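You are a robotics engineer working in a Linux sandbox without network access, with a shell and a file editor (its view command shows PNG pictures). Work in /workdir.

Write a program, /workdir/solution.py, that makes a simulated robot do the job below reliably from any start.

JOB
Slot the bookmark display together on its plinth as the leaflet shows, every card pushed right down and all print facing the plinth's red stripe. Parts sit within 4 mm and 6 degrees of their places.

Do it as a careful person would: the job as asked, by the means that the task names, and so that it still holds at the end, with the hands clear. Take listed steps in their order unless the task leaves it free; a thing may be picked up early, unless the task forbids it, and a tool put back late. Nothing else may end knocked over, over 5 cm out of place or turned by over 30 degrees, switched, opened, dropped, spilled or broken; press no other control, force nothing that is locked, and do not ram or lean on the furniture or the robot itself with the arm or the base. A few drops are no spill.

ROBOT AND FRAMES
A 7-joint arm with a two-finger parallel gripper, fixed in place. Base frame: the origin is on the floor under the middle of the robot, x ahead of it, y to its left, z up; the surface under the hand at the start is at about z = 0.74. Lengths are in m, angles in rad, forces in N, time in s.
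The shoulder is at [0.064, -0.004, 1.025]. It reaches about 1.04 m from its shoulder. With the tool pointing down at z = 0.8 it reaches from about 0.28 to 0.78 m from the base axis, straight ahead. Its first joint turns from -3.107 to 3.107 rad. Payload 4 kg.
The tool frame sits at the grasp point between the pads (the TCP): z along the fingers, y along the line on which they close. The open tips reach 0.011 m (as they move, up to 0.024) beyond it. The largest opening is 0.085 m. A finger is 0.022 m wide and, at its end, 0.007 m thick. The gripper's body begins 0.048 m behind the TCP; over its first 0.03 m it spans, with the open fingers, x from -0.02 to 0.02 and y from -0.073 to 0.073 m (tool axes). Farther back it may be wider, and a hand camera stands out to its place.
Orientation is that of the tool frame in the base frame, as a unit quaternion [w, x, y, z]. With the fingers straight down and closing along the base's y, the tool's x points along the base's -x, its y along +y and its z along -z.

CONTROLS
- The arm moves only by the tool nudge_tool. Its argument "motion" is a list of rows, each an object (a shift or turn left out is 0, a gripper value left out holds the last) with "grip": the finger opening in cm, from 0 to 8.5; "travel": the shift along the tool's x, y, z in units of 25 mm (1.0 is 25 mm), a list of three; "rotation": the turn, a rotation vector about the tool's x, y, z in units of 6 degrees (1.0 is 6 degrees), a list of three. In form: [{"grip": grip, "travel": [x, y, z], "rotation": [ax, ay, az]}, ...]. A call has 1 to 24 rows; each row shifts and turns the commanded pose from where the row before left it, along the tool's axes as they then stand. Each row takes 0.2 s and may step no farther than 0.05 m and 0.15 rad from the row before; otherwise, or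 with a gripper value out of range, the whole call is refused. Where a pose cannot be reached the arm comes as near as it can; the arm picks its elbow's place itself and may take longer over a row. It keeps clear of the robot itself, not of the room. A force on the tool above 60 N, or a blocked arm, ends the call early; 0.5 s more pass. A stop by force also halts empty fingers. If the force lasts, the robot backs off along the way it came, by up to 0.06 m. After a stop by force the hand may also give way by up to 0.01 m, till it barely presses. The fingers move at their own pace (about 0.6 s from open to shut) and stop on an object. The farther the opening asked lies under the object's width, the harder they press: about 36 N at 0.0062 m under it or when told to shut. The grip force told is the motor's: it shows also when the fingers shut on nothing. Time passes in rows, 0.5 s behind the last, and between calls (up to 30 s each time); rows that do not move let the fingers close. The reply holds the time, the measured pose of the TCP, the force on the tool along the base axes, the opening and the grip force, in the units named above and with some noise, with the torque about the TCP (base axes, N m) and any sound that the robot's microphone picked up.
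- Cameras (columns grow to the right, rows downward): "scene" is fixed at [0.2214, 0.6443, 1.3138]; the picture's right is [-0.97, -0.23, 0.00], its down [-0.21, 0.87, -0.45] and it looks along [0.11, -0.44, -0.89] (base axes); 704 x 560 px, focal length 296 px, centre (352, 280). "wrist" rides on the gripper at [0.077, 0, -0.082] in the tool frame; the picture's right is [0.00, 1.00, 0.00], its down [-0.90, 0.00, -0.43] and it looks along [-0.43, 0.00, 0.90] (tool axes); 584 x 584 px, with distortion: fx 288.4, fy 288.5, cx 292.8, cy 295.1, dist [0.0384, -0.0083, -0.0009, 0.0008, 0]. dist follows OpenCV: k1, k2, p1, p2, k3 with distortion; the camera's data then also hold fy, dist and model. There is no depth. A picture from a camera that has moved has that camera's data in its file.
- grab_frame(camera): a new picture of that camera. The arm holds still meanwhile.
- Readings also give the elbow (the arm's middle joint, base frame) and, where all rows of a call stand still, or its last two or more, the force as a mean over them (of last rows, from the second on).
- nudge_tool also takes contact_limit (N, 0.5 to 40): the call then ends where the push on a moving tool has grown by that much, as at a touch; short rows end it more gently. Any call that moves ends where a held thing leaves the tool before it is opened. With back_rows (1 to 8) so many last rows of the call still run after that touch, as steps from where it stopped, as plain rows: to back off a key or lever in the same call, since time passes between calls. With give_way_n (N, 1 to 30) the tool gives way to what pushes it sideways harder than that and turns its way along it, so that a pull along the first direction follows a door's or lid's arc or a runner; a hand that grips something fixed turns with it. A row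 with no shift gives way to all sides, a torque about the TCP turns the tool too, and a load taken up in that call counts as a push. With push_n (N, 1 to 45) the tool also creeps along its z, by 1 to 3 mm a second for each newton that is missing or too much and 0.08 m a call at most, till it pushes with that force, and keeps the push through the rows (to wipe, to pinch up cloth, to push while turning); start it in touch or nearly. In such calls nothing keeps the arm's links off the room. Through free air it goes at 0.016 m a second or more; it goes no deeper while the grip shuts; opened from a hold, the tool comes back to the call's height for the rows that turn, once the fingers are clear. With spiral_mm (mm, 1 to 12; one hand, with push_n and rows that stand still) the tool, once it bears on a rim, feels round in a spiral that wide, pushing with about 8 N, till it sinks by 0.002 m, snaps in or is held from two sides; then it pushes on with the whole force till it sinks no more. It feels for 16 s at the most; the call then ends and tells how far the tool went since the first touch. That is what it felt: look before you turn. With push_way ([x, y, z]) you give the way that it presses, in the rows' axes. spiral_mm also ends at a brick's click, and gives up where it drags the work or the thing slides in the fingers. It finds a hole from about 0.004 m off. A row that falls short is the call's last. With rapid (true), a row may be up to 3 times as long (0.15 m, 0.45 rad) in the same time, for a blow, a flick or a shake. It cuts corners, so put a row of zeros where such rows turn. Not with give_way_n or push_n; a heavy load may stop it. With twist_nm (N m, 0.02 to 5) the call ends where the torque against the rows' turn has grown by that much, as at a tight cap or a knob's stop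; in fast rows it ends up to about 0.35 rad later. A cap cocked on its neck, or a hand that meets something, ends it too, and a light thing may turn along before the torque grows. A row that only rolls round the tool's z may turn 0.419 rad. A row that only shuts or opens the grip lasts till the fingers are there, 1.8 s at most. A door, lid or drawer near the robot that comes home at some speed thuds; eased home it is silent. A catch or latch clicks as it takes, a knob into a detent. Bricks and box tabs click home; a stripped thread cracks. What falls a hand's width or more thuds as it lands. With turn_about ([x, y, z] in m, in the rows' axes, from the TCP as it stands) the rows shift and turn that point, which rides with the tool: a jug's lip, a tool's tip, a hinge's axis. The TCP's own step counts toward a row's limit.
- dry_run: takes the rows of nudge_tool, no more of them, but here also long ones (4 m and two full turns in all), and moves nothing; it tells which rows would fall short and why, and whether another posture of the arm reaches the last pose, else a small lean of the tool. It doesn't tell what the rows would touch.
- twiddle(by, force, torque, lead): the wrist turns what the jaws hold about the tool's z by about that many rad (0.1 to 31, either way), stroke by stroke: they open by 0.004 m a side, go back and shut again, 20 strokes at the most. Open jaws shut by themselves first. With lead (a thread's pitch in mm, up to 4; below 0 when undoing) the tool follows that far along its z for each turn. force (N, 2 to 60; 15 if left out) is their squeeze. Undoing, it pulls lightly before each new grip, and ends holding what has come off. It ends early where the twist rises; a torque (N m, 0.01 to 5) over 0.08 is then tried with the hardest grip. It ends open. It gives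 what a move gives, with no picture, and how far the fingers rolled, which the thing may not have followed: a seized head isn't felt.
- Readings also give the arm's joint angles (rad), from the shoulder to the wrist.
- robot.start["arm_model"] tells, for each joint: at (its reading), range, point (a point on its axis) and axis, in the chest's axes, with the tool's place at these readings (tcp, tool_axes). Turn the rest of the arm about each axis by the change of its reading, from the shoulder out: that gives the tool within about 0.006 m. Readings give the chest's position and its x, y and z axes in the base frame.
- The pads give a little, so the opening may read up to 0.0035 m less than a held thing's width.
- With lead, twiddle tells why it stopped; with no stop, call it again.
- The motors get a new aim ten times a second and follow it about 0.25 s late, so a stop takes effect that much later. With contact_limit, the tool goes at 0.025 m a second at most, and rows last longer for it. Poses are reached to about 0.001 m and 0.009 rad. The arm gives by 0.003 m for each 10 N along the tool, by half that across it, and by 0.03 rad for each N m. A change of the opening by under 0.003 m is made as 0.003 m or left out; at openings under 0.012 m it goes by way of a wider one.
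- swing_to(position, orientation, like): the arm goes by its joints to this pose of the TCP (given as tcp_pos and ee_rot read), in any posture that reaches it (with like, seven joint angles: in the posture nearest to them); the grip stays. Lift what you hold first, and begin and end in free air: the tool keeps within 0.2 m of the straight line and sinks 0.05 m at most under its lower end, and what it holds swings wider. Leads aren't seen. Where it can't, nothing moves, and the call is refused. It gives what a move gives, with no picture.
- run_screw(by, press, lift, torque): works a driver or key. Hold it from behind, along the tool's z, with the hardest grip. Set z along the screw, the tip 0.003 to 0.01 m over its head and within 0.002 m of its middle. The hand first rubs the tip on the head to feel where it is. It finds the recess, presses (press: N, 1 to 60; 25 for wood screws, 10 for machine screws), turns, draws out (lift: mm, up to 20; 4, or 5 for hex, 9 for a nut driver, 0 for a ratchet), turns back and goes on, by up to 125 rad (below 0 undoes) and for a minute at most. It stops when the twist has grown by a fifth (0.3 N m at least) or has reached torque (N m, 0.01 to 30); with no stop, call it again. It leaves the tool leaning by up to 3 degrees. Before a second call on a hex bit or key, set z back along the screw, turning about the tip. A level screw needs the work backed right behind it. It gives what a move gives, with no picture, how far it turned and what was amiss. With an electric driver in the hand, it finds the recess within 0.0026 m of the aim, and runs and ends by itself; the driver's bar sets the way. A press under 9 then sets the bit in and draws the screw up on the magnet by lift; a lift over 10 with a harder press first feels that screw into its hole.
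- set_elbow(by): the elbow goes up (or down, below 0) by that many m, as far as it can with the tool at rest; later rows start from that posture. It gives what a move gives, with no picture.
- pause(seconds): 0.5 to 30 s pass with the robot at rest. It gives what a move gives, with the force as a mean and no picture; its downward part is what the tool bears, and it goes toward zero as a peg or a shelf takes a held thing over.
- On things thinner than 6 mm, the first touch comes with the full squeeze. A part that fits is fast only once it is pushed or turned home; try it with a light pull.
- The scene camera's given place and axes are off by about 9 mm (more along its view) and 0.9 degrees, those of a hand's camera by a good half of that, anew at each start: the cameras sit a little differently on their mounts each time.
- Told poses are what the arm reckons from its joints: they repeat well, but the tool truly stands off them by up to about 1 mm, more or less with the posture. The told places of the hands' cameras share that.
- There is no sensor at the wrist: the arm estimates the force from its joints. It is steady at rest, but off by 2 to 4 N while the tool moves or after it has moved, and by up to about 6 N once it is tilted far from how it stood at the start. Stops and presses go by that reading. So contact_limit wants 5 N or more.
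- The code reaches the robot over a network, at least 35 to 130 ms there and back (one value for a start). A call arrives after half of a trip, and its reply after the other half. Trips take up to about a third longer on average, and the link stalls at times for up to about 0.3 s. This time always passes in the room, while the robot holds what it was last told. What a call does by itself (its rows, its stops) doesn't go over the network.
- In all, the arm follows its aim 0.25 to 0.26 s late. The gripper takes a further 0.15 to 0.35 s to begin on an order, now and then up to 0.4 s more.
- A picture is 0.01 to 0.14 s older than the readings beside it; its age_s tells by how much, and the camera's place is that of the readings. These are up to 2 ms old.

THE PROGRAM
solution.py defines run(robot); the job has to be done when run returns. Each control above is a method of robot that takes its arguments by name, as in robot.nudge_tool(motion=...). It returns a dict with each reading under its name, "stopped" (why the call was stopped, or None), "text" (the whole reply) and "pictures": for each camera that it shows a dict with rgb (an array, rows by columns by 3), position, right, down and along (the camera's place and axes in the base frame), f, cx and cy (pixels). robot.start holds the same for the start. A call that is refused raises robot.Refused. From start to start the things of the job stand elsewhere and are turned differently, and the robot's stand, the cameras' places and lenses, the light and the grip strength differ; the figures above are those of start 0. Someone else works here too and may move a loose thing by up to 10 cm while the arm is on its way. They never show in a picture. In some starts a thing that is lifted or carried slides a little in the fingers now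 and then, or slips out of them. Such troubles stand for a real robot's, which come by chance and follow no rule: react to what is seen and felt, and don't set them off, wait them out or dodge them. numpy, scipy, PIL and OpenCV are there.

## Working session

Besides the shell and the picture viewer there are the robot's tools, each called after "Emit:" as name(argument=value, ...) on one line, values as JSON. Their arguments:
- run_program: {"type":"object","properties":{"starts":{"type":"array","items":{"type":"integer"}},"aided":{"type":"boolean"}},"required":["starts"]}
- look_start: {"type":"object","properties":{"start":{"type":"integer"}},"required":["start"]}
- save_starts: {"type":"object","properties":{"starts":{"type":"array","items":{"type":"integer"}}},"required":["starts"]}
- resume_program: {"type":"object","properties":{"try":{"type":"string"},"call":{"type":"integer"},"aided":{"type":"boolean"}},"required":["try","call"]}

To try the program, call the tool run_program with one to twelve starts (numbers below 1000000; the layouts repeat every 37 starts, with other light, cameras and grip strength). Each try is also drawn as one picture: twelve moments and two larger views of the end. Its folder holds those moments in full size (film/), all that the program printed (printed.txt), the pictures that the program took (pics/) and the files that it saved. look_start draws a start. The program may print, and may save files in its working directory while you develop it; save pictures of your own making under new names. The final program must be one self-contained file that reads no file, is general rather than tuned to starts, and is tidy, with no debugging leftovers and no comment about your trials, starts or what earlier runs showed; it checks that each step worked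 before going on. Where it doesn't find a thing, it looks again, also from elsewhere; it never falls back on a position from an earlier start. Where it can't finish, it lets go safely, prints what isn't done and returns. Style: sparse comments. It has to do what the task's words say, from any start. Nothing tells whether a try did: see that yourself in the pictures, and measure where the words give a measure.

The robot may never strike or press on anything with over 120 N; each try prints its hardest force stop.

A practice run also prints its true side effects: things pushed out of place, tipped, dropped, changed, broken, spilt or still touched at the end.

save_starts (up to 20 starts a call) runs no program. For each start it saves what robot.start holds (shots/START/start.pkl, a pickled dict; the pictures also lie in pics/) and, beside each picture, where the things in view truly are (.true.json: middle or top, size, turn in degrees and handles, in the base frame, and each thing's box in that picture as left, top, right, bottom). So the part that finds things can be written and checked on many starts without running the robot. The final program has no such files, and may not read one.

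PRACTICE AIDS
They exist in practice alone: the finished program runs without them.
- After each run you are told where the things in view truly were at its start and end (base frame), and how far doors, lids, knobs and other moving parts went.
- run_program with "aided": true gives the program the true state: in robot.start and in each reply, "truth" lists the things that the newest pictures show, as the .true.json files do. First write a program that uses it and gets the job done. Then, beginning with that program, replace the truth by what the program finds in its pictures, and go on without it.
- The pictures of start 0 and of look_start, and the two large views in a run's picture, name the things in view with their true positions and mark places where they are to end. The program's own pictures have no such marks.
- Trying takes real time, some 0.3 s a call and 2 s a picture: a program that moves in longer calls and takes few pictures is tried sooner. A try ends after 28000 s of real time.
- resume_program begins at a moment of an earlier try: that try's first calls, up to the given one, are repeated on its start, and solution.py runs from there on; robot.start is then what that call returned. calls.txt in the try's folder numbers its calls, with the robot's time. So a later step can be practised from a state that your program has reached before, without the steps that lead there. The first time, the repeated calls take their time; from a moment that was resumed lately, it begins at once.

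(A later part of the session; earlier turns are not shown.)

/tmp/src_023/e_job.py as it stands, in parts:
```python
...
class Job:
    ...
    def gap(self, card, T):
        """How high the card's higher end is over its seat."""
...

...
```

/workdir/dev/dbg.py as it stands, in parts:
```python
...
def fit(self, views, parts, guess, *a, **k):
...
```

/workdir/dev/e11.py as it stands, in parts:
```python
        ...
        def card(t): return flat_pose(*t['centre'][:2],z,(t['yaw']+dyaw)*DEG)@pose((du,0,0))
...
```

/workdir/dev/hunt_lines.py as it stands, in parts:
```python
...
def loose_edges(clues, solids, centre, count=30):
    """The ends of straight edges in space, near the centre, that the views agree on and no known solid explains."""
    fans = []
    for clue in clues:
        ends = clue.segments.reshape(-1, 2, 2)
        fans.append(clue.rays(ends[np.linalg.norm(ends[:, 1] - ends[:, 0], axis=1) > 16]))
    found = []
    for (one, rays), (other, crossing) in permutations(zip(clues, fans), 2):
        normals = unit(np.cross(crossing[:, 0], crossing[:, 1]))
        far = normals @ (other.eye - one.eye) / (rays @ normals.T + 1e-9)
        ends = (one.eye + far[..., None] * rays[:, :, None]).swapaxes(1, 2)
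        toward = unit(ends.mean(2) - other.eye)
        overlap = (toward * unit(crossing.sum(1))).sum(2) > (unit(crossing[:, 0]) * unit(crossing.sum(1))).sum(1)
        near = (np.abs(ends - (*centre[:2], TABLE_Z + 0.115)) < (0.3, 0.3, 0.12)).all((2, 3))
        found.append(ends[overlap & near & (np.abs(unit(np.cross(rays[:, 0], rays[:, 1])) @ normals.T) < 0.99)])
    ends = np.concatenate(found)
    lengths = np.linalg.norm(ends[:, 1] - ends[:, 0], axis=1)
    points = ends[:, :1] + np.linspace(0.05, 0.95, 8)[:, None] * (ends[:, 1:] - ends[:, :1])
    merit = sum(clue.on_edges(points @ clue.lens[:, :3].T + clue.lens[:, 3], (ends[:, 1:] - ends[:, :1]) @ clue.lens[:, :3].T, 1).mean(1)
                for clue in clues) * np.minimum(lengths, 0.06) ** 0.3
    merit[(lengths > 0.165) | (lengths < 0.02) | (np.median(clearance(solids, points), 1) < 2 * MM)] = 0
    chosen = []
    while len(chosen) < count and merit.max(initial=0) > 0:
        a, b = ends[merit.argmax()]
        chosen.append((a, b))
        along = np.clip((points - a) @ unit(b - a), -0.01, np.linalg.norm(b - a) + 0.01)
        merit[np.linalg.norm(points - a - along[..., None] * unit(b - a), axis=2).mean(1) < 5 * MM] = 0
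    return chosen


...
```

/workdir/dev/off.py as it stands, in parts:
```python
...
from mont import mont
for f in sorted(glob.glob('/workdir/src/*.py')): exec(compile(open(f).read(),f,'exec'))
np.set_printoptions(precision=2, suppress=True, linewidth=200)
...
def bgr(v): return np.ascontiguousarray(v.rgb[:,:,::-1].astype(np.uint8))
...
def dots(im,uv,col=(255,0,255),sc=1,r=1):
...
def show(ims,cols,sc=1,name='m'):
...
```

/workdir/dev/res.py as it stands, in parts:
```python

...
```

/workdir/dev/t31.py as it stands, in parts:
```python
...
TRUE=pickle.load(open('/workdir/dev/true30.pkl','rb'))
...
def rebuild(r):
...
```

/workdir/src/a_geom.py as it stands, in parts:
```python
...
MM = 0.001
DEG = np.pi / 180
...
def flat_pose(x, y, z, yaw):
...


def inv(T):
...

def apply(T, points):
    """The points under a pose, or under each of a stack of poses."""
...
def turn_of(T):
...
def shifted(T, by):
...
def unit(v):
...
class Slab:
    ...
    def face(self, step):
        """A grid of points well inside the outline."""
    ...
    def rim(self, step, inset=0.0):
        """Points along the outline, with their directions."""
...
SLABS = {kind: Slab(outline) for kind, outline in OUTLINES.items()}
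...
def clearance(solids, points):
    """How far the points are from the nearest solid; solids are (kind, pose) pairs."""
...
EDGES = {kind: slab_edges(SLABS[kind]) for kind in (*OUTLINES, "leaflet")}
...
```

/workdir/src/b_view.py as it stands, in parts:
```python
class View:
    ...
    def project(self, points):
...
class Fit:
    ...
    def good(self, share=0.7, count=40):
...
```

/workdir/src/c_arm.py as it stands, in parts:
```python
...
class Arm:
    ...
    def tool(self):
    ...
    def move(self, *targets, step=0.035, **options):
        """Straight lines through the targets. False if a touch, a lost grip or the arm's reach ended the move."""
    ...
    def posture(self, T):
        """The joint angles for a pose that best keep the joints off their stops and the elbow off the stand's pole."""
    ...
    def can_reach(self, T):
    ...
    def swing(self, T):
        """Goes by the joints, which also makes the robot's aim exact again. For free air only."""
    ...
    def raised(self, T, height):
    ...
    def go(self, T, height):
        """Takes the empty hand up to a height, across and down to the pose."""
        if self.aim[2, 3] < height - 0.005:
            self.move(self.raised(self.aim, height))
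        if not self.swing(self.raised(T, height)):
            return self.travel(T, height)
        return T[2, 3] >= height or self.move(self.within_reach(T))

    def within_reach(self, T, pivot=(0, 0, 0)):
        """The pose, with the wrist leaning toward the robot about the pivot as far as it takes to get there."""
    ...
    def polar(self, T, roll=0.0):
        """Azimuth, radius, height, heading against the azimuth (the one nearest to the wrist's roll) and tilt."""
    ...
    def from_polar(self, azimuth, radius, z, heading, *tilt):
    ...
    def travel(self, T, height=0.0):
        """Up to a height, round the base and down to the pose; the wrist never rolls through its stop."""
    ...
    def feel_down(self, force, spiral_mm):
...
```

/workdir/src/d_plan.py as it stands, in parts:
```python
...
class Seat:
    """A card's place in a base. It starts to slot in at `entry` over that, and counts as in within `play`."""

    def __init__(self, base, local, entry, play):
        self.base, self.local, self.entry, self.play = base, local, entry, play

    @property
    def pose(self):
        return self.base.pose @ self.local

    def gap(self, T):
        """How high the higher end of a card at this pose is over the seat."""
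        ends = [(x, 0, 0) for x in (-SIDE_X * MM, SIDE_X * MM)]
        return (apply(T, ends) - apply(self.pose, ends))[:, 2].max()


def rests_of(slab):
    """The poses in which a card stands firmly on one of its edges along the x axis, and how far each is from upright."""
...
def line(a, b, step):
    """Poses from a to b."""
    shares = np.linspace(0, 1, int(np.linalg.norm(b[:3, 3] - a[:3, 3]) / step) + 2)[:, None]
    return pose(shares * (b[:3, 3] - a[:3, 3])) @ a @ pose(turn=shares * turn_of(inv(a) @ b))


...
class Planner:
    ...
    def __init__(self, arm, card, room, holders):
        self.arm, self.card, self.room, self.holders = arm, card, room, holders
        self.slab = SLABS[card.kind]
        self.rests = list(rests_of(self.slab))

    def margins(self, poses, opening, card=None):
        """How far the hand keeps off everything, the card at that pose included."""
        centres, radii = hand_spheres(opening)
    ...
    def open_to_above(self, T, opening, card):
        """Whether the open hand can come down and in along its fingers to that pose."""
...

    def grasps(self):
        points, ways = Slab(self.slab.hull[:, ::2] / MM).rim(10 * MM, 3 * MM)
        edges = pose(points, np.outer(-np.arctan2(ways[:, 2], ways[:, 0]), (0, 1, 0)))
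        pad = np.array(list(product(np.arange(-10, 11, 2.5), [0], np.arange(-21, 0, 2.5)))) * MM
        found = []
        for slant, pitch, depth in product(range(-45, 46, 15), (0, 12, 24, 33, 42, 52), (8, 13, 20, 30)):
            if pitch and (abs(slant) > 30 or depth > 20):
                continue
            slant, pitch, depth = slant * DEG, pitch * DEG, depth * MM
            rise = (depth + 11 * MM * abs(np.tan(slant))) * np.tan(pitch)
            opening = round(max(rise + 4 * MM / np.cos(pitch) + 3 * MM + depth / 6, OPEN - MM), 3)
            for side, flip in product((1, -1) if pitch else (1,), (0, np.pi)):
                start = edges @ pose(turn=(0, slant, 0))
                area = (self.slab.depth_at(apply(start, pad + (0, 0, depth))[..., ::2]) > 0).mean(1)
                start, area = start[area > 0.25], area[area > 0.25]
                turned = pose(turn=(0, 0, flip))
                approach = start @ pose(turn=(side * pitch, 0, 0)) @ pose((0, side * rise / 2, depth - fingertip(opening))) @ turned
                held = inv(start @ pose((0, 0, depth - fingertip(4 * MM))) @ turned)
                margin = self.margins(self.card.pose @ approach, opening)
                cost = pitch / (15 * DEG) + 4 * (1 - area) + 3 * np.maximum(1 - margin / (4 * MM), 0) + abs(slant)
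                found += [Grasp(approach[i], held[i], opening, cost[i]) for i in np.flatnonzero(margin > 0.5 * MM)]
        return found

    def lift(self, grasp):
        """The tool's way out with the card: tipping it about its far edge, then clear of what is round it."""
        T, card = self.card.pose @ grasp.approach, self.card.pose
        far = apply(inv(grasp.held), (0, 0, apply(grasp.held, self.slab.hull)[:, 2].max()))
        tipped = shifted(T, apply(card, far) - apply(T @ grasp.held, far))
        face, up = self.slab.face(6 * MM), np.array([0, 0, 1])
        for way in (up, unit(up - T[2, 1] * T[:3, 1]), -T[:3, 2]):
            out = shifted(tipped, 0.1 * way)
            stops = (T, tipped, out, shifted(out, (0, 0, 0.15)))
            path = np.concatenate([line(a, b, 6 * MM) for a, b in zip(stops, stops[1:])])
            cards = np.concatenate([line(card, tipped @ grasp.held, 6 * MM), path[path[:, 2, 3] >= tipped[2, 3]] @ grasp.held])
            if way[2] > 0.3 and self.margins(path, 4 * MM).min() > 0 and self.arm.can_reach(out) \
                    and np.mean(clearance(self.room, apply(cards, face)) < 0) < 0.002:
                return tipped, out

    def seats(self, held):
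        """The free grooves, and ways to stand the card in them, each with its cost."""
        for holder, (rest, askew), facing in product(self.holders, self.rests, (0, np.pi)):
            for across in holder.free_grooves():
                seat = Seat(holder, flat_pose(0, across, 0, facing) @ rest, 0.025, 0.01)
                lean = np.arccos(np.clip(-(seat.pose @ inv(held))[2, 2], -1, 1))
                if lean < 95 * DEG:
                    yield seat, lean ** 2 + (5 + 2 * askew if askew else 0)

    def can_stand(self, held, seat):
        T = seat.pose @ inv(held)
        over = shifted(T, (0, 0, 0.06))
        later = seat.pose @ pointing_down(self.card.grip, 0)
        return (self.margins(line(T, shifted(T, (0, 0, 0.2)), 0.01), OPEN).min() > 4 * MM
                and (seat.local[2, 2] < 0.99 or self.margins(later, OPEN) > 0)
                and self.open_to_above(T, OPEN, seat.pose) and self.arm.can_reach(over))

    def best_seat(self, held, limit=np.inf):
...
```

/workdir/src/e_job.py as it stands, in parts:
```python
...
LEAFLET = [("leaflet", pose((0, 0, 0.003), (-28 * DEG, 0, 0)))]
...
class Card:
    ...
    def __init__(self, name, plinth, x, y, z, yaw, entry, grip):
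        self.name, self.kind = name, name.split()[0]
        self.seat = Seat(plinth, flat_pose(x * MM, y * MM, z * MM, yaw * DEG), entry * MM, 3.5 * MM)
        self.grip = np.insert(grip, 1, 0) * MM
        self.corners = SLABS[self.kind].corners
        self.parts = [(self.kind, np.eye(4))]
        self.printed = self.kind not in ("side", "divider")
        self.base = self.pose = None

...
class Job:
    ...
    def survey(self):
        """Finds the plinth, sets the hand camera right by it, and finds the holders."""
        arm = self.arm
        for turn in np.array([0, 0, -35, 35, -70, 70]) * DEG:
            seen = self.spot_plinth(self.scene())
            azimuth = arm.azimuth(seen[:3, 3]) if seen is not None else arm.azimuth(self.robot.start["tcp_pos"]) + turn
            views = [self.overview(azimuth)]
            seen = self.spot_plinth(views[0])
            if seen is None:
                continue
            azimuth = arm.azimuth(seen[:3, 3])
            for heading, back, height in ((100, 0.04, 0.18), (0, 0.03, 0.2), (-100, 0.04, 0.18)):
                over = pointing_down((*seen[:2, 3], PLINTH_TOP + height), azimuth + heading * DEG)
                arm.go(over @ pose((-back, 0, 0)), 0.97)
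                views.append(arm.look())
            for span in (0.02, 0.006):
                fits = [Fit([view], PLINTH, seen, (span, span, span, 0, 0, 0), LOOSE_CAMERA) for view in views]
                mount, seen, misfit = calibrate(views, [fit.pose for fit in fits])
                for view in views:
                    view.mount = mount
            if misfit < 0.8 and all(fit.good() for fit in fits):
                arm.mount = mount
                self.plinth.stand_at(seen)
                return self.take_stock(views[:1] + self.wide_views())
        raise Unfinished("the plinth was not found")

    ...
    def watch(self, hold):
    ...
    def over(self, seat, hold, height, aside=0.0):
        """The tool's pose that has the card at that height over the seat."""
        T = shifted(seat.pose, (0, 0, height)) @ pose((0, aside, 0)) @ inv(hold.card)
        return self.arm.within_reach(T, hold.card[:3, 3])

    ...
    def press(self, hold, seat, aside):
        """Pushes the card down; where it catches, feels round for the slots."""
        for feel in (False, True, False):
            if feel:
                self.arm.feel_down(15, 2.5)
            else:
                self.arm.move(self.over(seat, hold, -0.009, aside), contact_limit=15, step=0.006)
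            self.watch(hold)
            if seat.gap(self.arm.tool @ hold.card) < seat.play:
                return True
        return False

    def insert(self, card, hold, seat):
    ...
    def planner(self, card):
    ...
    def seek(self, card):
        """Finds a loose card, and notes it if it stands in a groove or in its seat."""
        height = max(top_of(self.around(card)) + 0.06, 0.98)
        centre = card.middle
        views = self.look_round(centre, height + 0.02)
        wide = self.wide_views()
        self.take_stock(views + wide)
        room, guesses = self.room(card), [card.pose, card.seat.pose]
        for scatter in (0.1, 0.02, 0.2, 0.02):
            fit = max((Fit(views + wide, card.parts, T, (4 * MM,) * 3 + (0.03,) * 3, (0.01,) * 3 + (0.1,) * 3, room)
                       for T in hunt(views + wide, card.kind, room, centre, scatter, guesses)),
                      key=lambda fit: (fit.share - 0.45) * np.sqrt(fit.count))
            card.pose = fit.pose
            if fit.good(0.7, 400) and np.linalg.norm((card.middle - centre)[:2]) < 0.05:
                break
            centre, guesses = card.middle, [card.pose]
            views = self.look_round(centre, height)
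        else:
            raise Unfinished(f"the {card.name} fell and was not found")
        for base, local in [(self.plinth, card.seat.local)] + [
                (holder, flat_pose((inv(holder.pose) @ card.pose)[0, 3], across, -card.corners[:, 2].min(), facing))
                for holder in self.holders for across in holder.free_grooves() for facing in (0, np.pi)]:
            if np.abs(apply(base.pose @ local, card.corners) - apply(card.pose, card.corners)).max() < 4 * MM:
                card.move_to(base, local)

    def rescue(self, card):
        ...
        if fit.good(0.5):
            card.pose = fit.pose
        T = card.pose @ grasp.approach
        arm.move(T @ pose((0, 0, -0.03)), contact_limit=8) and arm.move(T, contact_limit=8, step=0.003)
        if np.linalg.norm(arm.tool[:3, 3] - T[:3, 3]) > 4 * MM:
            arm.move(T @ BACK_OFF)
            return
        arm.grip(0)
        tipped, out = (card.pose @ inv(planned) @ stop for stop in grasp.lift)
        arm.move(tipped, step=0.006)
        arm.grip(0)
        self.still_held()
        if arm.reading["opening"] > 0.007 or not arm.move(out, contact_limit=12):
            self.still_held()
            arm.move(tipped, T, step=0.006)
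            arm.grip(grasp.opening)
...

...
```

View /workdir/v/m.png

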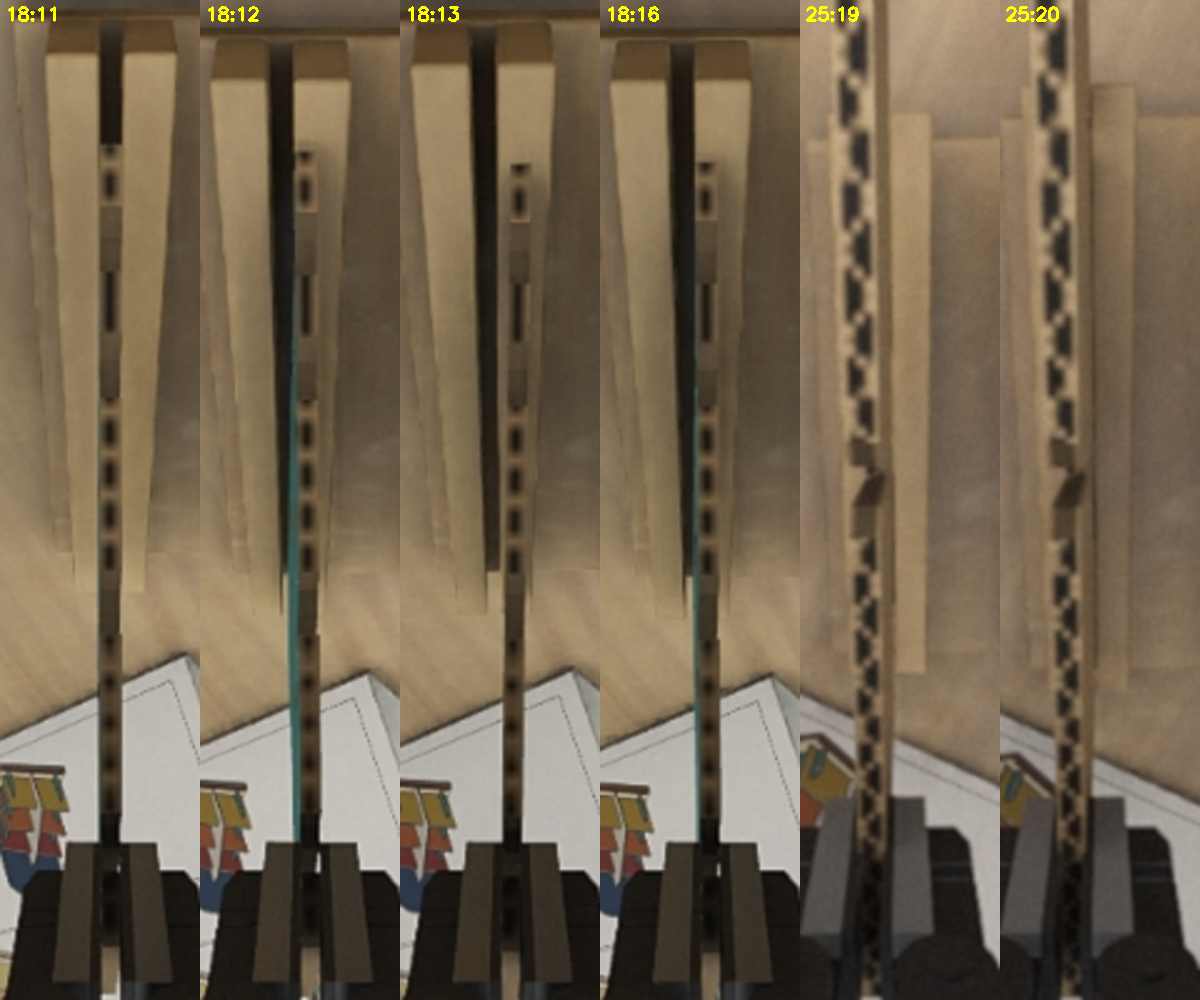

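```bash
cd /workdir && python - <<'E'
def sub(f,a,b):
    s=open(f).read(); assert s.count(a)==1,(f,a,s.count(a)); open(f,'w').write(s.replace(a,b))
P,J,A='src/d_plan.py','src/e_job.py','src/c_arm.py'
sub(P,'''    """A card's place in a base. It starts to slot in at `entry` over that, and counts as in within `play`."""

    def __init__(self, base, local, entry, play):
        self.base, self.local, self.entry, self.play = base, local, entry, play

    @property
    def pose(self):
        return self.base.pose @ self.local
''','''    """A card's place in a base. It starts to slot in at `entry` over that, and counts as in within `play`.

    With a cant, it goes in corner first."""

    def __init__(self, base, local, entry, play=3.5 * MM, force=15, cant=0.0):
        self.base, self.local, self.entry, self.play, self.force, self.cant = base, local, entry, play, force, cant

    @property
    def pose(self):
        return self.base.pose @ self.local

    def above(self, height):
        return self.base.pose @ pose((0, 0, height), (0, self.cant * np.clip(height / self.entry, 0, 1), 0)) @ self.local
''')
sub(P,'''                seat = Seat(holder, flat_pose(0, across, 0, facing) @ rest, 0.025, 0.01)
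                lean = np.arccos(np.clip(-(seat.pose @ inv(held))[2, 2], -1, 1))
                if lean < 95 * DEG:
                    yield seat, lean ** 2 + (5 + 2 * askew if askew else 0)
''','''                local = flat_pose(0, across, 0, facing) @ rest
                fingers = local[:3, :3] @ held[2, :3]
                lean = np.arctan2(fingers[0], -fingers[2])
                if abs(lean) < 95 * DEG:
                    seat = Seat(holder, local, 0.026, play=0.01, force=8, cant=np.copysign(5 * DEG, lean))
                    yield seat, lean ** 2 + (5 + 2 * askew if askew else 0)
''')
sub(P,'''        over = shifted(T, (0, 0, 0.06))
''','''        over = seat.above(0.06) @ inv(held)
''')
sub(P,'''        face, up = self.slab.face(6 * MM), np.array([0, 0, 1])
        for way in (up, unit(up - T[2, 1] * T[:3, 1]), -T[:3, 2]):
            out = shifted(tipped, 0.1 * way)
            stops = (T, tipped, out, shifted(out, (0, 0, 0.15)))
            path = np.concatenate([line(a, b, 6 * MM) for a, b in zip(stops, stops[1:])])
            cards = np.concatenate([line(card, tipped @ grasp.held, 6 * MM), path[path[:, 2, 3] >= tipped[2, 3]] @ grasp.held])
            if way[2] > 0.3 and self.margins(path, 4 * MM).min() > 0 and self.arm.can_reach(out) \\
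                    and np.mean(clearance(self.room, apply(cards, face)) < 0) < 0.002:
                return tipped, out
''','''        if not self.passes(line(T, tipped, 5 * MM), line(card, tipped @ grasp.held, 5 * MM)):
            return None
        up = np.array([0, 0, 1])
        for way in (up, unit(up - T[2, 1] * T[:3, 1]), -T[:3, 2]):
            out = shifted(tipped, 0.1 * way)
            path = np.concatenate([line(tipped, out, 5 * MM), line(out, shifted(out, (0, 0, 0.15)), 0.01)])
            if way[2] > 0.3 and self.arm.can_reach(out) and self.passes(path, path @ grasp.held):
                return tipped, out
''')
sub(P,'''    def grasps(self):
''','''    def passes(self, tools, cards):
        """Whether the shut hand and the card can go through these poses without shoving anything."""
        return self.margins(tools, 4 * MM).min() > 0 and np.sum(clearance(self.room, apply(cards, self.skin)) < self.sunk) < 4

    def grasps(self):
''')
sub(P,'''        self.rests = list(rests_of(self.slab))
''','''        self.rests = list(rests_of(self.slab))
        self.skin = np.vstack([EDGES[card.kind].points[::2], self.slab.face(7 * MM)])
        self.sunk = np.minimum(clearance(room, apply(card.pose, self.skin)), 0) - 1.2 * MM
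''')
sub(J,"entry * MM, 3.5 * MM)","entry * MM)")
sub(J,"T = shifted(seat.pose, (0, 0, height)) @ pose((0, aside, 0)) @ inv(hold.card)","T = seat.above(height) @ pose((0, aside, 0)) @ inv(hold.card)")
sub(J,'''        for feel in (False, True, False):
            if feel:
                self.arm.feel_down(15, 2.5)
            else:
                self.arm.move(self.over(seat, hold, -0.009, aside), contact_limit=15, step=0.006)
            self.watch(hold)
            if seat.gap(self.arm.tool @ hold.card) < seat.play:
                return True
        return False
''','''        arm = self.arm
        for feel in (False, True, False):
            if feel:
                line_up = self.over(seat, hold, seat.entry, aside)
                arm.move(shifted(line_up, (0, 0, arm.tool[2, 3] + 2 * MM - line_up[2, 3])), contact_limit=seat.force)
                arm.feel_down(seat.force, 2.5)
            else:
                arm.move(self.over(seat, hold, -0.009, aside), contact_limit=seat.force, step=0.006)
            self.watch(hold)
            if seat.gap(arm.tool @ hold.card) < seat.play:
                return True
        return False
''')
sub(J,"for scatter in (0.1, 0.02, 0.2, 0.02):","for scatter, share in ((0.1, 0.72), (0.02, 0.65), (0.2, 0.65), (0.02, 0.55)):")
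sub(J,"if fit.good(0.7, 400) and","if fit.good(share, 400) and")
sub(A,'''        """Takes the empty hand up to a height, across and down to the pose."""
        if self.aim[2, 3] < height - 0.005:
            self.move(self.raised(self.aim, height))
        if not self.swing(self.raised(T, height)):
            return self.travel(T, height)
        return T[2, 3] >= height or self.move(self.within_reach(T))
''','''        """Up to a height, across by the joints (if need be, by way of an upright pose) and down to the pose."""
        if self.aim[2, 3] < height - 0.005:
            self.move(self.raised(self.aim, height))
        over = self.raised(T, height)
        azimuth, radius, z = (self.polar(self.aim) + self.polar(over))[:3] / 2
        roll = (self.reading["joint angles"][6] + self.posture(over)[6]) / 2
        upright = self.from_polar(azimuth, min(radius, 0.45), z + 0.04, roll, 0, 0, 0)
        if not (self.swing(over) or (self.swing(upright) and self.swing(over))):
            return self.travel(T, height)
        return T[2, 3] >= height or self.move(self.within_reach(T))
''')
E
python dev/t31.py 2>&1 | cut -c1-220
```

```text
023_start0 cost 4.6 open 0.022 pitch -42 at [-82.5   11.93  18.75] askew 90 lean 0 q [ 0.97  0.93 -0.    2.24 -1.05 -0.92  1.01] [ 0.45  0.7  -0.    1.28  0.    1.17  2.25] 5.4
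024_start4 none 1.6879386901855469
024_start6 cost 0.3 open 0.013 pitch 0 at [ 9.3   0.   80.13] askew 0 lean 14 q [ 0.99  0.71 -0.    1.56  0.15  1.08  0.5 ] [ 1.19  0.86 -0.    1.25 -0.01  1.27 -0.03] 2.7
024_start8 cost 0.3 open 0.013 pitch 0 at [ 9.3   0.   80.13] askew 0 lean 14 q [ 1.16  0.72 -0.    1.54  0.31  0.87  1.42] [ 1.18  1.03 -0.    0.87 -0.11  1.45 -0.47] 2.7
026_start25 cost 4.7 open 0.015 pitch -24 at [ 76.92   9.65 126.98] askew 0 lean 30 q [-0.62  1.13 -0.    2.27  1.29 -1.21  1.83] [ 0.9   0.43 -0.    2.13 -1.14  0.22  1.48] 4.5
031_start1 none 1.6558804512023926
031_start12 cost 5.8 open 0.028 pitch 42 at [-58.21 -13.8   86.5 ] askew 0 lean 63 q [ 1.61  1.36 -0.61  1.    1.44  1.74 -0.54] [ 1.39  0.96 -0.49  2.26 -1.16 -1.47  0.16] 6.0
031_start15 cost 3.0 open 0.022 pitch -24 at [-49.22   7.12 116.36] askew 0 lean 30 q [-0.19  1.13  0.21  2.21  1.56 -1.33  1.78] [ 1.18  0.72  0.15  1.59 -0.09  0.32 -0.07] 3.2
031_start16 none 19.158119201660156
031_start18 cost 8.4 open 0.025 pitch -52 at [-60.44  17.05  52.82] askew 90 lean 46 q [ 1.37  1.04 -0.23  1.37  1.07  1.05  2.48] [ 1.38  0.83 -0.41  1.57  1.38  1.07  0.99] 1.8
031_start20 cost 0.0 open 0.013 pitch 0 at [40.    0.   87.59] askew 0 lean 0 q [ 0.94  0.57 -0.    1.83 -0.    0.74  1.44] [ 0.4   0.62 -0.    1.74 -0.    0.78  1.83] 3.9
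031_start3 cost 2.0 open 0.016 pitch 12 at [81.34 -3.68 48.43] askew 0 lean 60 q [-0.01  1.27 -0.    0.92 -0.7   1.73  1.96] [-0.22  1.18 -0.21  1.27 -0.54  1.49  2.53] 2.8
031_start7 cost 2.8 open 0.013 pitch 0 at [-94.02   0.    50.79] askew 0 lean 75 q [ 1.41  1.12 -0.22  0.9   0.86  1.72 -0.53] [-0.32  1.29 -0.3   1.37 -0.79  1.4   2.56] 8.6
031_start9 cost 2.4 open 0.013 pitch 0 at [-63.     0.    80.19] askew 90 lean 75 q [-0.1   1.16 -0.    1.62 -0.7   1.43 -1.71] [ 1.46  1.02  0.35  1.76  0.93  1.25 -2.64] 41.0
```

```bash
cd /workdir && cat > dev/t41.py <<'E'
__name__='x'
exec(open('/workdir/dev/t31.py').read())
r=sys.argv[1]
job,card,vs=rebuild(r); card.pose=TRUE[r]
P=job.planner(card)
print('initial clearance',[(k,round(float(clearance([(k,T)],apply(card.pose,P.skin)).min()*1000),1)) for k,T in P.room if k in SLABS and clearance([(k,T)],apply(card.pose,P.skin)).min()<0.01], 'normal',card.pose[:3,1])
G=P.grasps(); print(len(G))
G=[g for g in sorted(G,key=lambda g:g.cost) if P.open_to_above(card.pose@g.approach,g.opening,card.pose)][:12]
for g in G:
    T=card.pose@g.approach
    far = apply(inv(g.held), (0, 0, apply(g.held, P.slab.hull)[:, 2].max()))
    tipped = shifted(T, apply(card.pose, far) - apply(T @ g.held, far))
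    def n(cards): return [(k,int(np.sum(clearance([(k,S)], apply(cards, P.skin)) < P.sunk))) for k,S in P.room if k in SLABS and np.any(clearance([(k,S)], apply(cards, P.skin)) < P.sunk)]
    up=np.array([0,0,1])
    print(f'{g.cost:.1f} pitch {np.degrees(np.arcsin(g.approach[1,2])):.0f}',g.approach[:3,3]*1000,'tip',n(line(card.pose,tipped@g.held,0.005)),round(P.margins(line(T,tipped,0.005),0.004).min()*1000,1),[ (n(line(tipped,shifted(tipped,0.1*w),0.005)@g.held),round(P.margins(line(tipped,shifted(tipped,0.1*w),0.005),0.004).min()*1000,1)) for w in (up, unit(up - T[2, 1] * T[:3, 1]), -T[:3, 2])], P.best_seat(g.held)[1])
ims=[]
for v in vs[-3:]:
    im=bgr(v); dots(im,v.project(apply(card.pose,SLABS[card.kind].rim(0.004)[0])),(255,0,255)); dots(im,v.project(apply(job.leaflet.pose@LEAFLET[0][1],EDGES['leaflet'].points[::3])),(255,255,0)); ims.append(im)
show(ims,3,0.8)
E
python dev/t41.py 031_start16 | cut -c1-250
```

```text
initial clearance [('block', -0.2), ('groove', 0.5), ('groove', 0.5), ('red', 7.1), ('leaflet', -1.8)] normal [ 0.44  0.26 -0.86]
1040
2.3 pitch 24 [79.85 -6.44 38.38] tip [('block', 43)] 14.9 [([], np.float64(58.0)), ([('leaflet', 64)], np.float64(58.0)), ([], np.float64(58.0))] 8.210131573041803
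2.6 pitch 24 [79.36 -7.12 38.09] tip [('block', 23), ('red', 1)] 4.8 [([('red', 19)], np.float64(50.7)), ([('red', 1), ('leaflet', 105)], np.float64(50.7)), ([('red', 1)], np.float64(50.7))] 8.41574833139783
2.6 pitch 24 [79.36 -7.12 48.34] tip [('block', 23), ('red', 1)] 12.5 [([('red', 19)], np.float64(53.7)), ([('red', 1), ('leaflet', 105)], np.float64(53.7)), ([('red', 1)], np.float64(53.7))] 8.41574833139783
2.6 pitch 24 [79.36 -7.12 58.59] tip [('block', 23), ('red', 1)] 21.0 [([('red', 19)], np.float64(56.8)), ([('red', 1), ('leaflet', 105)], np.float64(56.8)), ([('red', 1)], np.float64(56.8))] 8.41574833139783
2.6 pitch 24 [79.36 -7.12 68.84] tip [('block', 23), ('red', 1)] 23.6 [([('red', 19)], np.float64(67.1)), ([('red', 1), ('leaflet', 105)], np.float64(60.2)), ([('red', 1)], np.float64(67.1))] 8.41574833139783
2.6 pitch 24 [79.36 -7.12 79.09] tip [('block', 23), ('red', 1)] 18.1 [([('red', 19)], np.float64(65.6)), ([('red', 1), ('leaflet', 105)], np.float64(53.0)), ([('red', 1)], np.float64(65.6))] 8.41574833139783
2.6 pitch 24 [79.36 -7.12 89.34] tip [('block', 23), ('red', 1)] 12.6 [([('red', 19)], np.float64(58.5)), ([('red', 1), ('leaflet', 105)], np.float64(45.9)), ([('red', 1)], np.float64(58.5))] 8.41574833139783
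2.6 pitch 24 [79.36 -7.12 79.09] tip [('block', 23), ('red', 1)] 5.0 [([('red', 19)], np.float64(62.8)), ([('red', 1), ('leaflet', 105)], np.float64(53.0)), ([('red', 1)], np.float64(62.8))] 8.41574833139783
2.6 pitch 24 [79.36 -7.12 89.34] tip [('block', 23), ('red', 1)] 12.6 [([('red', 19)], np.float64(58.5)), ([('red', 1), ('leaflet', 105)], np.float64(45.9)), ([('red', 1)], np.float64(58.5))] 8.41574833139783
2.6 pitch 33 [78.   -7.74 38.87] tip [('block', 48)] 10.7 [([], np.float64(73.1)), ([], np.float64(73.1)), ([], np.float64(73.1))] 8.141592653589793
2.6 pitch 33 [78.   -7.74 38.87] tip [('block', 48)] 10.7 [([], np.float64(73.1)), ([], np.float64(73.1)), ([], np.float64(73.1))] 8.141592653589793
2.9 pitch 33 [77.39 -8.48 39.04] tip [('block', 58), ('red', 2)] 14.7 [([], np.float64(87.0)), ([], np.float64(87.0)), ([], np.float64(87.0))] 8.210131573041803
```

View /workdir/v/m.png

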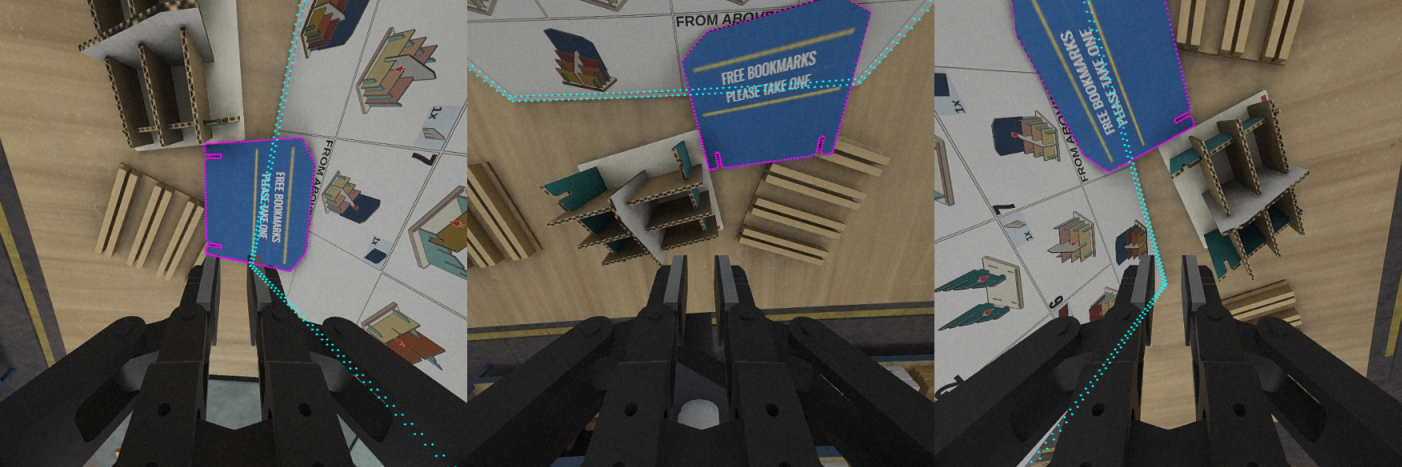

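```bash
cd /workdir && cat > dev/ed.py <<'E'
def sub(f,a,b):
    s=open(f).read(); assert s.count(a)==1,(f,a,s.count(a)); open(f,'w').write(s.replace(a,b))
G,V,A,F,H,P,J=('/workdir/src/'+n+'.py' for n in ('a_geom','b_view','c_arm','d_find','d_hunt','d_plan','e_job'))
E
python - <<'E'
exec(open('/workdir/dev/ed.py').read())
sub(P,'''    shares = np.linspace(0, 1, int(np.linalg.norm(b[:3, 3] - a[:3, 3]) / step) + 2)[:, None]
    return pose(shares * (b[:3, 3] - a[:3, 3])) @ a @ pose(turn=shares * turn_of(inv(a) @ b))
''','''    shift, turn = b[:3, 3] - a[:3, 3], turn_of(inv(a) @ b)
    shares = np.linspace(0, 1, int((np.linalg.norm(shift) + 0.12 * np.linalg.norm(turn)) / step) + 2)[:, None]
    return pose(shares * shift) @ a @ pose(turn=shares * turn)
''')
sub(P,'''        far = apply(inv(grasp.held), (0, 0, apply(grasp.held, self.slab.hull)[:, 2].max()))
        tipped = shifted(T, apply(card, far) - apply(T @ grasp.held, far))
        if not self.passes(line(T, tipped, 5 * MM), line(card, tipped @ grasp.held, 5 * MM)):
            return None
        up = np.array([0, 0, 1])
''','''        far = pose(apply(inv(grasp.held), (0, 0, apply(grasp.held, self.slab.hull)[:, 2].max())))
        lying, gripped = card @ far, T @ grasp.held @ far
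        cards = line(lying, shifted(gripped, (lying - gripped)[:3, 3]), 5 * MM) @ inv(far)
        tipping = shifted(T, (cards @ inv(grasp.held) - T)[:, :3, 3])
        if not self.passes(tipping, cards):
            return None
        tipped, up = tipping[-1], np.array([0, 0, 1])
''')
sub(P,"                return tipped, out\n","                return tipping[1:], out\n")
sub(P,'''                cost = pitch / (15 * DEG) + 4''','''                cost = pitch / (15 * DEG) + (shove if pitch else 0) + 4''')
sub(P,'''        found = []
''','''        shove, found = 5 * np.linalg.norm(self.card.pose[:2, 1]), []
''')
sub(J,'''        tipped, out = (card.pose @ inv(planned) @ stop for stop in grasp.lift)
        arm.move(tipped, step=0.006)
''','''        tipping, out = (card.pose @ inv(planned) @ stop for stop in grasp.lift)
        arm.move(*tipping)
''')
sub(J,"arm.move(tipped, T, step=0.006)","arm.move(*tipping[::-1], T)")
E
python dev/t31.py 2>&1 | cut -c1-220; ./mk dev/xlib.py dev/res.py
```

```text
023_start0 cost 6.9 open 0.014 pitch -33 at [-90.49  11.21  18.75] askew 90 lean 0 q [ 1.09  1.03 -0.    2.18 -1.24 -1.07  1.02] [ 0.45  0.69 -0.    1.27  0.    1.18  2.25] 4.1
024_start4 none 1.4970929622650146
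024_start6 cost 0.3 open 0.013 pitch 0 at [ 9.3   0.   80.13] askew 0 lean 14 q [ 0.99  0.71 -0.    1.56  0.15  1.08  0.5 ] [ 1.19  0.86 -0.    1.25 -0.01  1.27 -0.03] 2.5
024_start8 cost 0.3 open 0.013 pitch 0 at [ 9.3   0.   80.13] askew 0 lean 14 q [ 1.16  0.72 -0.    1.54  0.31  0.87  1.42] [ 1.18  1.03 -0.    0.87 -0.11  1.45 -0.47] 2.5
026_start25 cost 5.1 open 0.028 pitch -42 at [ 71.15  13.8  117.  ] askew 0 lean 30 q [-0.42  0.85 -0.    2.28  1.2  -0.84  1.55] [ 0.91  0.45 -0.    2.12 -1.19  0.21  1.53] 4.6
031_start1 none 1.5302588939666748
031_start12 cost 3.9 open 0.015 pitch 12 at [-66.82  -3.33  16.04] askew 90 lean 15 q [ 1.46  1.27 -0.48  2.13 -0.88 -1.76 -1.11] [ 1.32  0.56 -0.    1.81  0.32  0.6   2.15] 7.6
031_start15 cost 3.2 open 0.028 pitch -33 at [-50.67   9.33 113.83] askew 0 lean 30 q [-0.27  0.98 -0.    2.26  1.54 -0.99  1.69] [ 1.18  0.72  0.15  1.59 -0.09  0.32 -0.07] 3.7
031_start16 cost 5.2 open 0.024 pitch 33 at [78.   -7.74 38.87] askew 90 lean 0 q [ 0.12  1.37 -0.    0.59 -0.8   1.61  1.21] [ 0.96  0.9  -0.62  1.02  0.49  1.35  2.59] 18.3
031_start18 none 1.8091351985931396
031_start20 cost 0.0 open 0.013 pitch 0 at [40.    0.   87.59] askew 0 lean 0 q [ 0.94  0.57 -0.    1.83 -0.    0.74  1.44] [ 0.4   0.62 -0.    1.74 -0.    0.78  1.83] 4.1
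031_start3 cost 6.3 open 0.016 pitch 12 at [81.34 -3.68 48.43] askew 0 lean 60 q [-0.01  1.27 -0.    0.92 -0.7   1.73  1.96] [-0.22  1.18 -0.21  1.27 -0.54  1.49  2.53] 3.5
031_start7 cost 2.8 open 0.013 pitch 0 at [-94.02   0.    50.79] askew 0 lean 75 q [ 1.41  1.12 -0.22  0.9   0.86  1.72 -0.53] [-0.32  1.29 -0.3   1.37 -0.79  1.4   2.56] 7.6
031_start9 cost 2.4 open 0.013 pitch 0 at [-63.     0.    80.19] askew 90 lean 75 q [-0.1   1.16 -0.    1.62 -0.7   1.43 -1.71] [ 1.46  1.02  0.35  1.76  0.93  1.25 -2.64] 46.3
```

```bash
cd /workdir && python - <<'E'
s=open('dev/t41.py').read()
a=s.index("    far = apply"); b=s.index("    def n(")
s=s[:a]+"""    far = pose(apply(inv(g.held), (0, 0, apply(g.held, P.slab.hull)[:, 2].max())))
    lying, gripped = card.pose @ far, T @ g.held @ far
    cards = line(lying, shifted(gripped, (lying - gripped)[:3, 3]), 5 * MM) @ inv(far)
    tipping = shifted(T, (cards @ inv(g.held) - T)[:, :3, 3]); tipped=tipping[-1]
"""+s[b:]
s=s.replace("n(line(card.pose,tipped@g.held,0.005)),round(P.margins(line(T,tipped,0.005),0.004).min()*1000,1)","n(cards),round(P.margins(tipping,0.004).min()*1000,1)").replace("np.set","np.set")
s=s.replace("r=sys.argv[1]","r=sys.argv[1]; np.set_printoptions(legacy='1.25')")
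open('dev/t41.py','w').write(s)
E
python dev/t41.py 031_start18 | cut -c1-250; cp v/m.png v/a.png;  python dev/t41.py 031_start3 | cut -c1-250; cp v/m.png v/b.png; python -c "
import cv2,numpy as np
cv2.imwrite('v/m.png',np.vstack([cv2.imread('v/a.png'),cv2.imread('v/b.png')]))"
```

```text
initial clearance [('block', -1.1)] normal [-0.01 -0.    1.  ]
3
8.5 pitch -52 [-60.44  17.05  52.82] tip [] -9.2 [([], 75.1), ([], 75.1), ([], 75.1)] 8.79535560755149
8.6 pitch -52 [-59.55  18.16  50.94] tip [] -9.9 [([], 70.5), ([], 70.5), ([], 70.5)] 8.440535547213116
initial clearance [('groove', -0.5), ('red', -1.7)] normal [ 0.69  0.51 -0.52]
670
6.3 pitch 12 [81.34 -3.68 48.43] tip [] 6.9 [([], 24.9), ([], 14.0), ([], 24.9)] 1.0966227112321516
6.3 pitch 12 [81.34 -3.68 48.43] tip [] 6.9 [([], 24.9), ([], 14.0), ([], 24.9)] 1.0966227112321516
6.3 pitch 12 [-81.34  -3.68  48.43] tip [] 2.4 [([], 14.2), ([], 14.2), ([], 14.2)] 1.0966227112321516
6.6 pitch 12 [81.34 -3.68 38.76] tip [] 11.2 [([], 24.5), ([], 14.1), ([], 24.5)] 8.41574833139783
6.6 pitch 12 [81.34 -3.68 38.76] tip [] 11.2 [([], 24.5), ([], 14.1), ([], 24.5)] 8.41574833139783
6.8 pitch 24 [80.22 -5.86 36.83] tip [] 8.6 [([], 47.9), ([('red', 22)], 42.1), ([], 47.9)] 8.141592653589793
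6.9 pitch 24 [79.85 -6.44 36.34] tip [] 0.6 [([], 39.6), ([('red', 27)], 39.5), ([], 39.6)] 8.210131573041803
7.1 pitch 24 [-79.36  -7.12  47.28] tip [] 5.3 [([], 33.8), ([], 33.8), ([], 33.8)] 1.0966227112321516
7.1 pitch 24 [79.85 -6.44 37.33] tip [] 9.2 [([], 41.8), ([], 41.8), ([], 41.8)] 8.210131573041803
7.2 pitch 12 [-87.45  -4.42  51.95] tip [] 3.9 [([], 15.2), ([], 15.2), ([], 15.2)] 1.0966227112321516
7.2 pitch 24 [80.22 -5.86 27.17] tip [] 9.3 [([], 38.4), ([('red', 22)], 38.4), ([], 38.4)] 8.141592653589793
7.2 pitch 24 [79.36 -7.12 47.28] tip [] 4.9 [([], 46.8), ([], 46.8), ([], 46.8)] 1.0966227112321516
```

View /workdir/v/m.png

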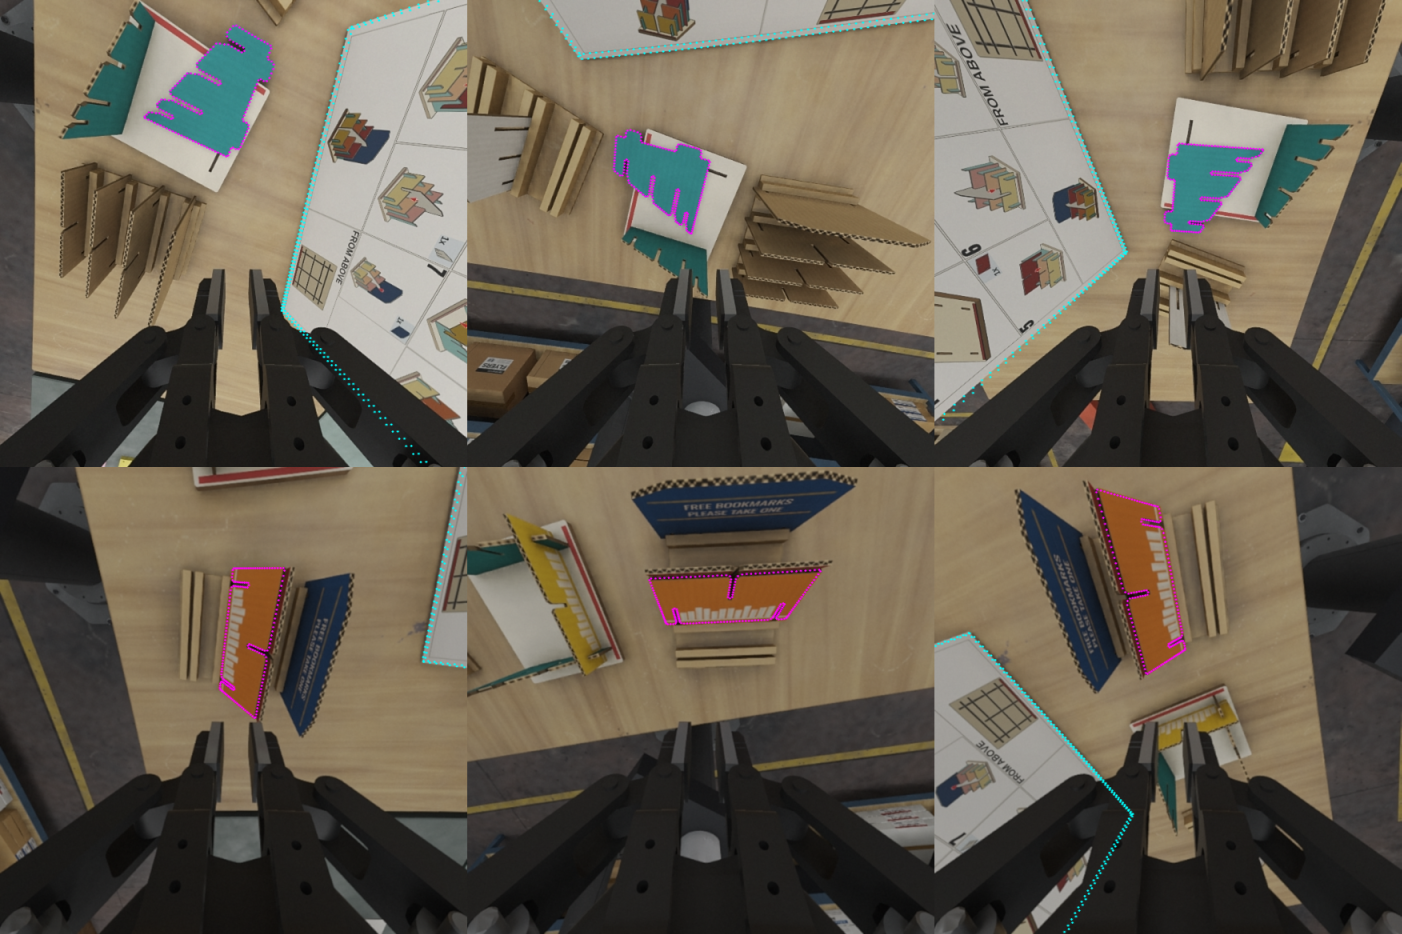

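```bash
cd /workdir && python - <<'E'
exec(open('/workdir/dev/ed.py').read())
sub(P,'''        tipping = shifted(T, (cards @ inv(grasp.held) - T)[:, :3, 3])
''','''        arc = (cards @ inv(grasp.held) - T)[:, :3, 3]
        tipping = shifted(T, arc - np.linspace(arc[0], 0, len(arc)))
''')
E
python dev/t31.py 031_start18 031_start12 023_start0 2>&1 | cut -c1-220; ./mk dev/xlib.py dev/res.py
```

```text
031_start18 cost 8.6 open 0.029 pitch -52 at [-59.55  18.16  50.94] askew 90 lean 31 q [ 1.39  1.13 -0.22  1.13  0.91  1.26  2.46] [ 1.35  0.78 -0.28  1.43  0.92  0.92  1.45] 1.9
031_start12 cost 7.4 open 0.028 pitch 42 at [-58.21 -13.8   86.5 ] askew 0 lean 63 q [ 1.61  1.36 -0.61  1.    1.44  1.74 -0.54] [ 1.39  0.96 -0.49  2.26 -1.16 -1.47  0.16] 6.9
023_start0 cost 6.6 open 0.022 pitch -42 at [-82.5   11.93  18.75] askew 90 lean 0 q [ 0.97  0.93 -0.    2.24 -1.05 -0.92  1.01] [ 0.45  0.7  -0.    1.28  0.    1.17  2.25] 5.6
```

Emit:
resume_program(try="031_start18", call=62, aided=true)

```text
start 18: the program ran to its end; ended at 494 s after 151 calls; force stops 0; side effects: none; picture: runs/039_start18/film.png
truly, at the start (base frame, m): display plinth middle [0.344, 0.482, 0.746], turned -143.0 degrees; yellow tier card middle [0.406, 0.283, 0.781], turned -43.0 degrees; orange tier card middle [0.439, 0.318, 0.793], turned -43.0 degrees; red tier card middle [0.471, 0.354, 0.804], turned -43.0 degrees; header card middle [0.504, 0.389, 0.818], turned -43.0 degrees; side card middle [0.241, 0.609, 0.809], turned -67.0 degrees; side card middle [0.198, 0.71, 0.809], turned -67.0 degrees; divider card middle [0.21, 0.656, 0.813], turned -67.0 degrees; grooved card holder middle [0.22, 0.66, 0.753], turned 23.0 degrees
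truly, at the end (base frame, m): display plinth middle [0.341, 0.48, 0.746], turned -143.0 degrees; yellow tier card middle [0.406, 0.283, 0.781], turned -43.0 degrees; orange tier card middle [0.439, 0.318, 0.793], turned -43.0 degrees; red tier card middle [0.471, 0.354, 0.804], turned -43.0 degrees; header card middle [0.504, 0.389, 0.818], turned -43.0 degrees; side card middle [0.291, 0.443, 0.804], turned -143.0 degrees; side card middle [0.39, 0.517, 0.804], turned -143.0 degrees; divider card middle [0.212, 0.653, 0.813], turned -66.0 degrees; grooved card holder middle [0.221, 0.657, 0.753], turned 24.0 degrees; grooved card holder middle [0.455, 0.336, 0.753], turned -43.0 degrees; bookmark display leaflet middle [0.579, 0.672, 0.873], turned -29.0 degrees
031_start18 side card 2
  seek side card 2 calls 2-23 74s base None true[-0.4  0.8 -0. ] yaw -176.9 tilt 90/90
  plan cost 8.6 open 0.029 pitch -52 at [-59.5  18.2  50.9] askew 90 lean 31 2s
  feel side card 2
  no press side card 2 call 51
  stand side card 2 calls 34-60 43s base None 
  rescue side card 2 calls 23-60 92s base None 
  seek side card 2 calls 60-76 35s base None true[-1.4  0.2  0.7] yaw 105.7 tilt 90/90
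  plan cost 0.7 open 0.013 pitch 0 at [ 6.9  0.  89.8] askew 0 lean 14 3s
  refused swing_to ['stand', 'rescue', 'place'] it found no way there; nothing moved {'position': [0.2267908158373646, 0.6037833257780769, 1.081], 'orientation': [np.float64(-0.023684163821637867), np.float64(0.9776189360120677), np.float64(0.2018690555751261), np.float64(-0.054306175854216196)], 'like': [1.2433180501567438, 0.9180244584159399, -0.0, 0.3023308963127648, -0.12590833671777943, 1.932838849942203, -0.8800237052493944]}
  refused swing_to ['stand', 'rescue', 'place'] it found no way there; nothing moved {'position': [0.17629480642733678, 0.4348398842518521, 1.121], 'orientation': [np.float64(4.8389683398122865e-17), np.float64(0.7902635018000889), np.float64(0.6127671643639702), np.float64(3.7521167323046805e-17)], 'like': [1.309626710817868, 0.3282332953909365, -0.0, 1.2190689487044197, 1.2249297230400803e-16, 1.594290409494437, 0.009488147375302791]}
  feel side card 2
  no press side card 2 call 103
  feel side card 2
  stand side card 2 calls 86-116 54s base 1 
  rescue side card 2 calls 76-116 100s base 1 
  feel side card 2
t 493.6 calls 149
```

Emit:
resume_program(try="024_start6", call=38, aided=true)

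```text
refused: try: one of 032_start16, 033_start13, 033_start17, 033_start2, 033_start11, 034_start41, 034_start40, 035_start25, 036_start6, 037_start3, 038_start18, 039_start18
```

Emit:
resume_program(try="023_start0", call=95, aided=true)

```text
refused: try: one of 032_start16, 033_start13, 033_start17, 033_start2, 033_start11, 034_start41, 034_start40, 035_start25, 036_start6, 037_start3, 038_start18, 039_start18
```

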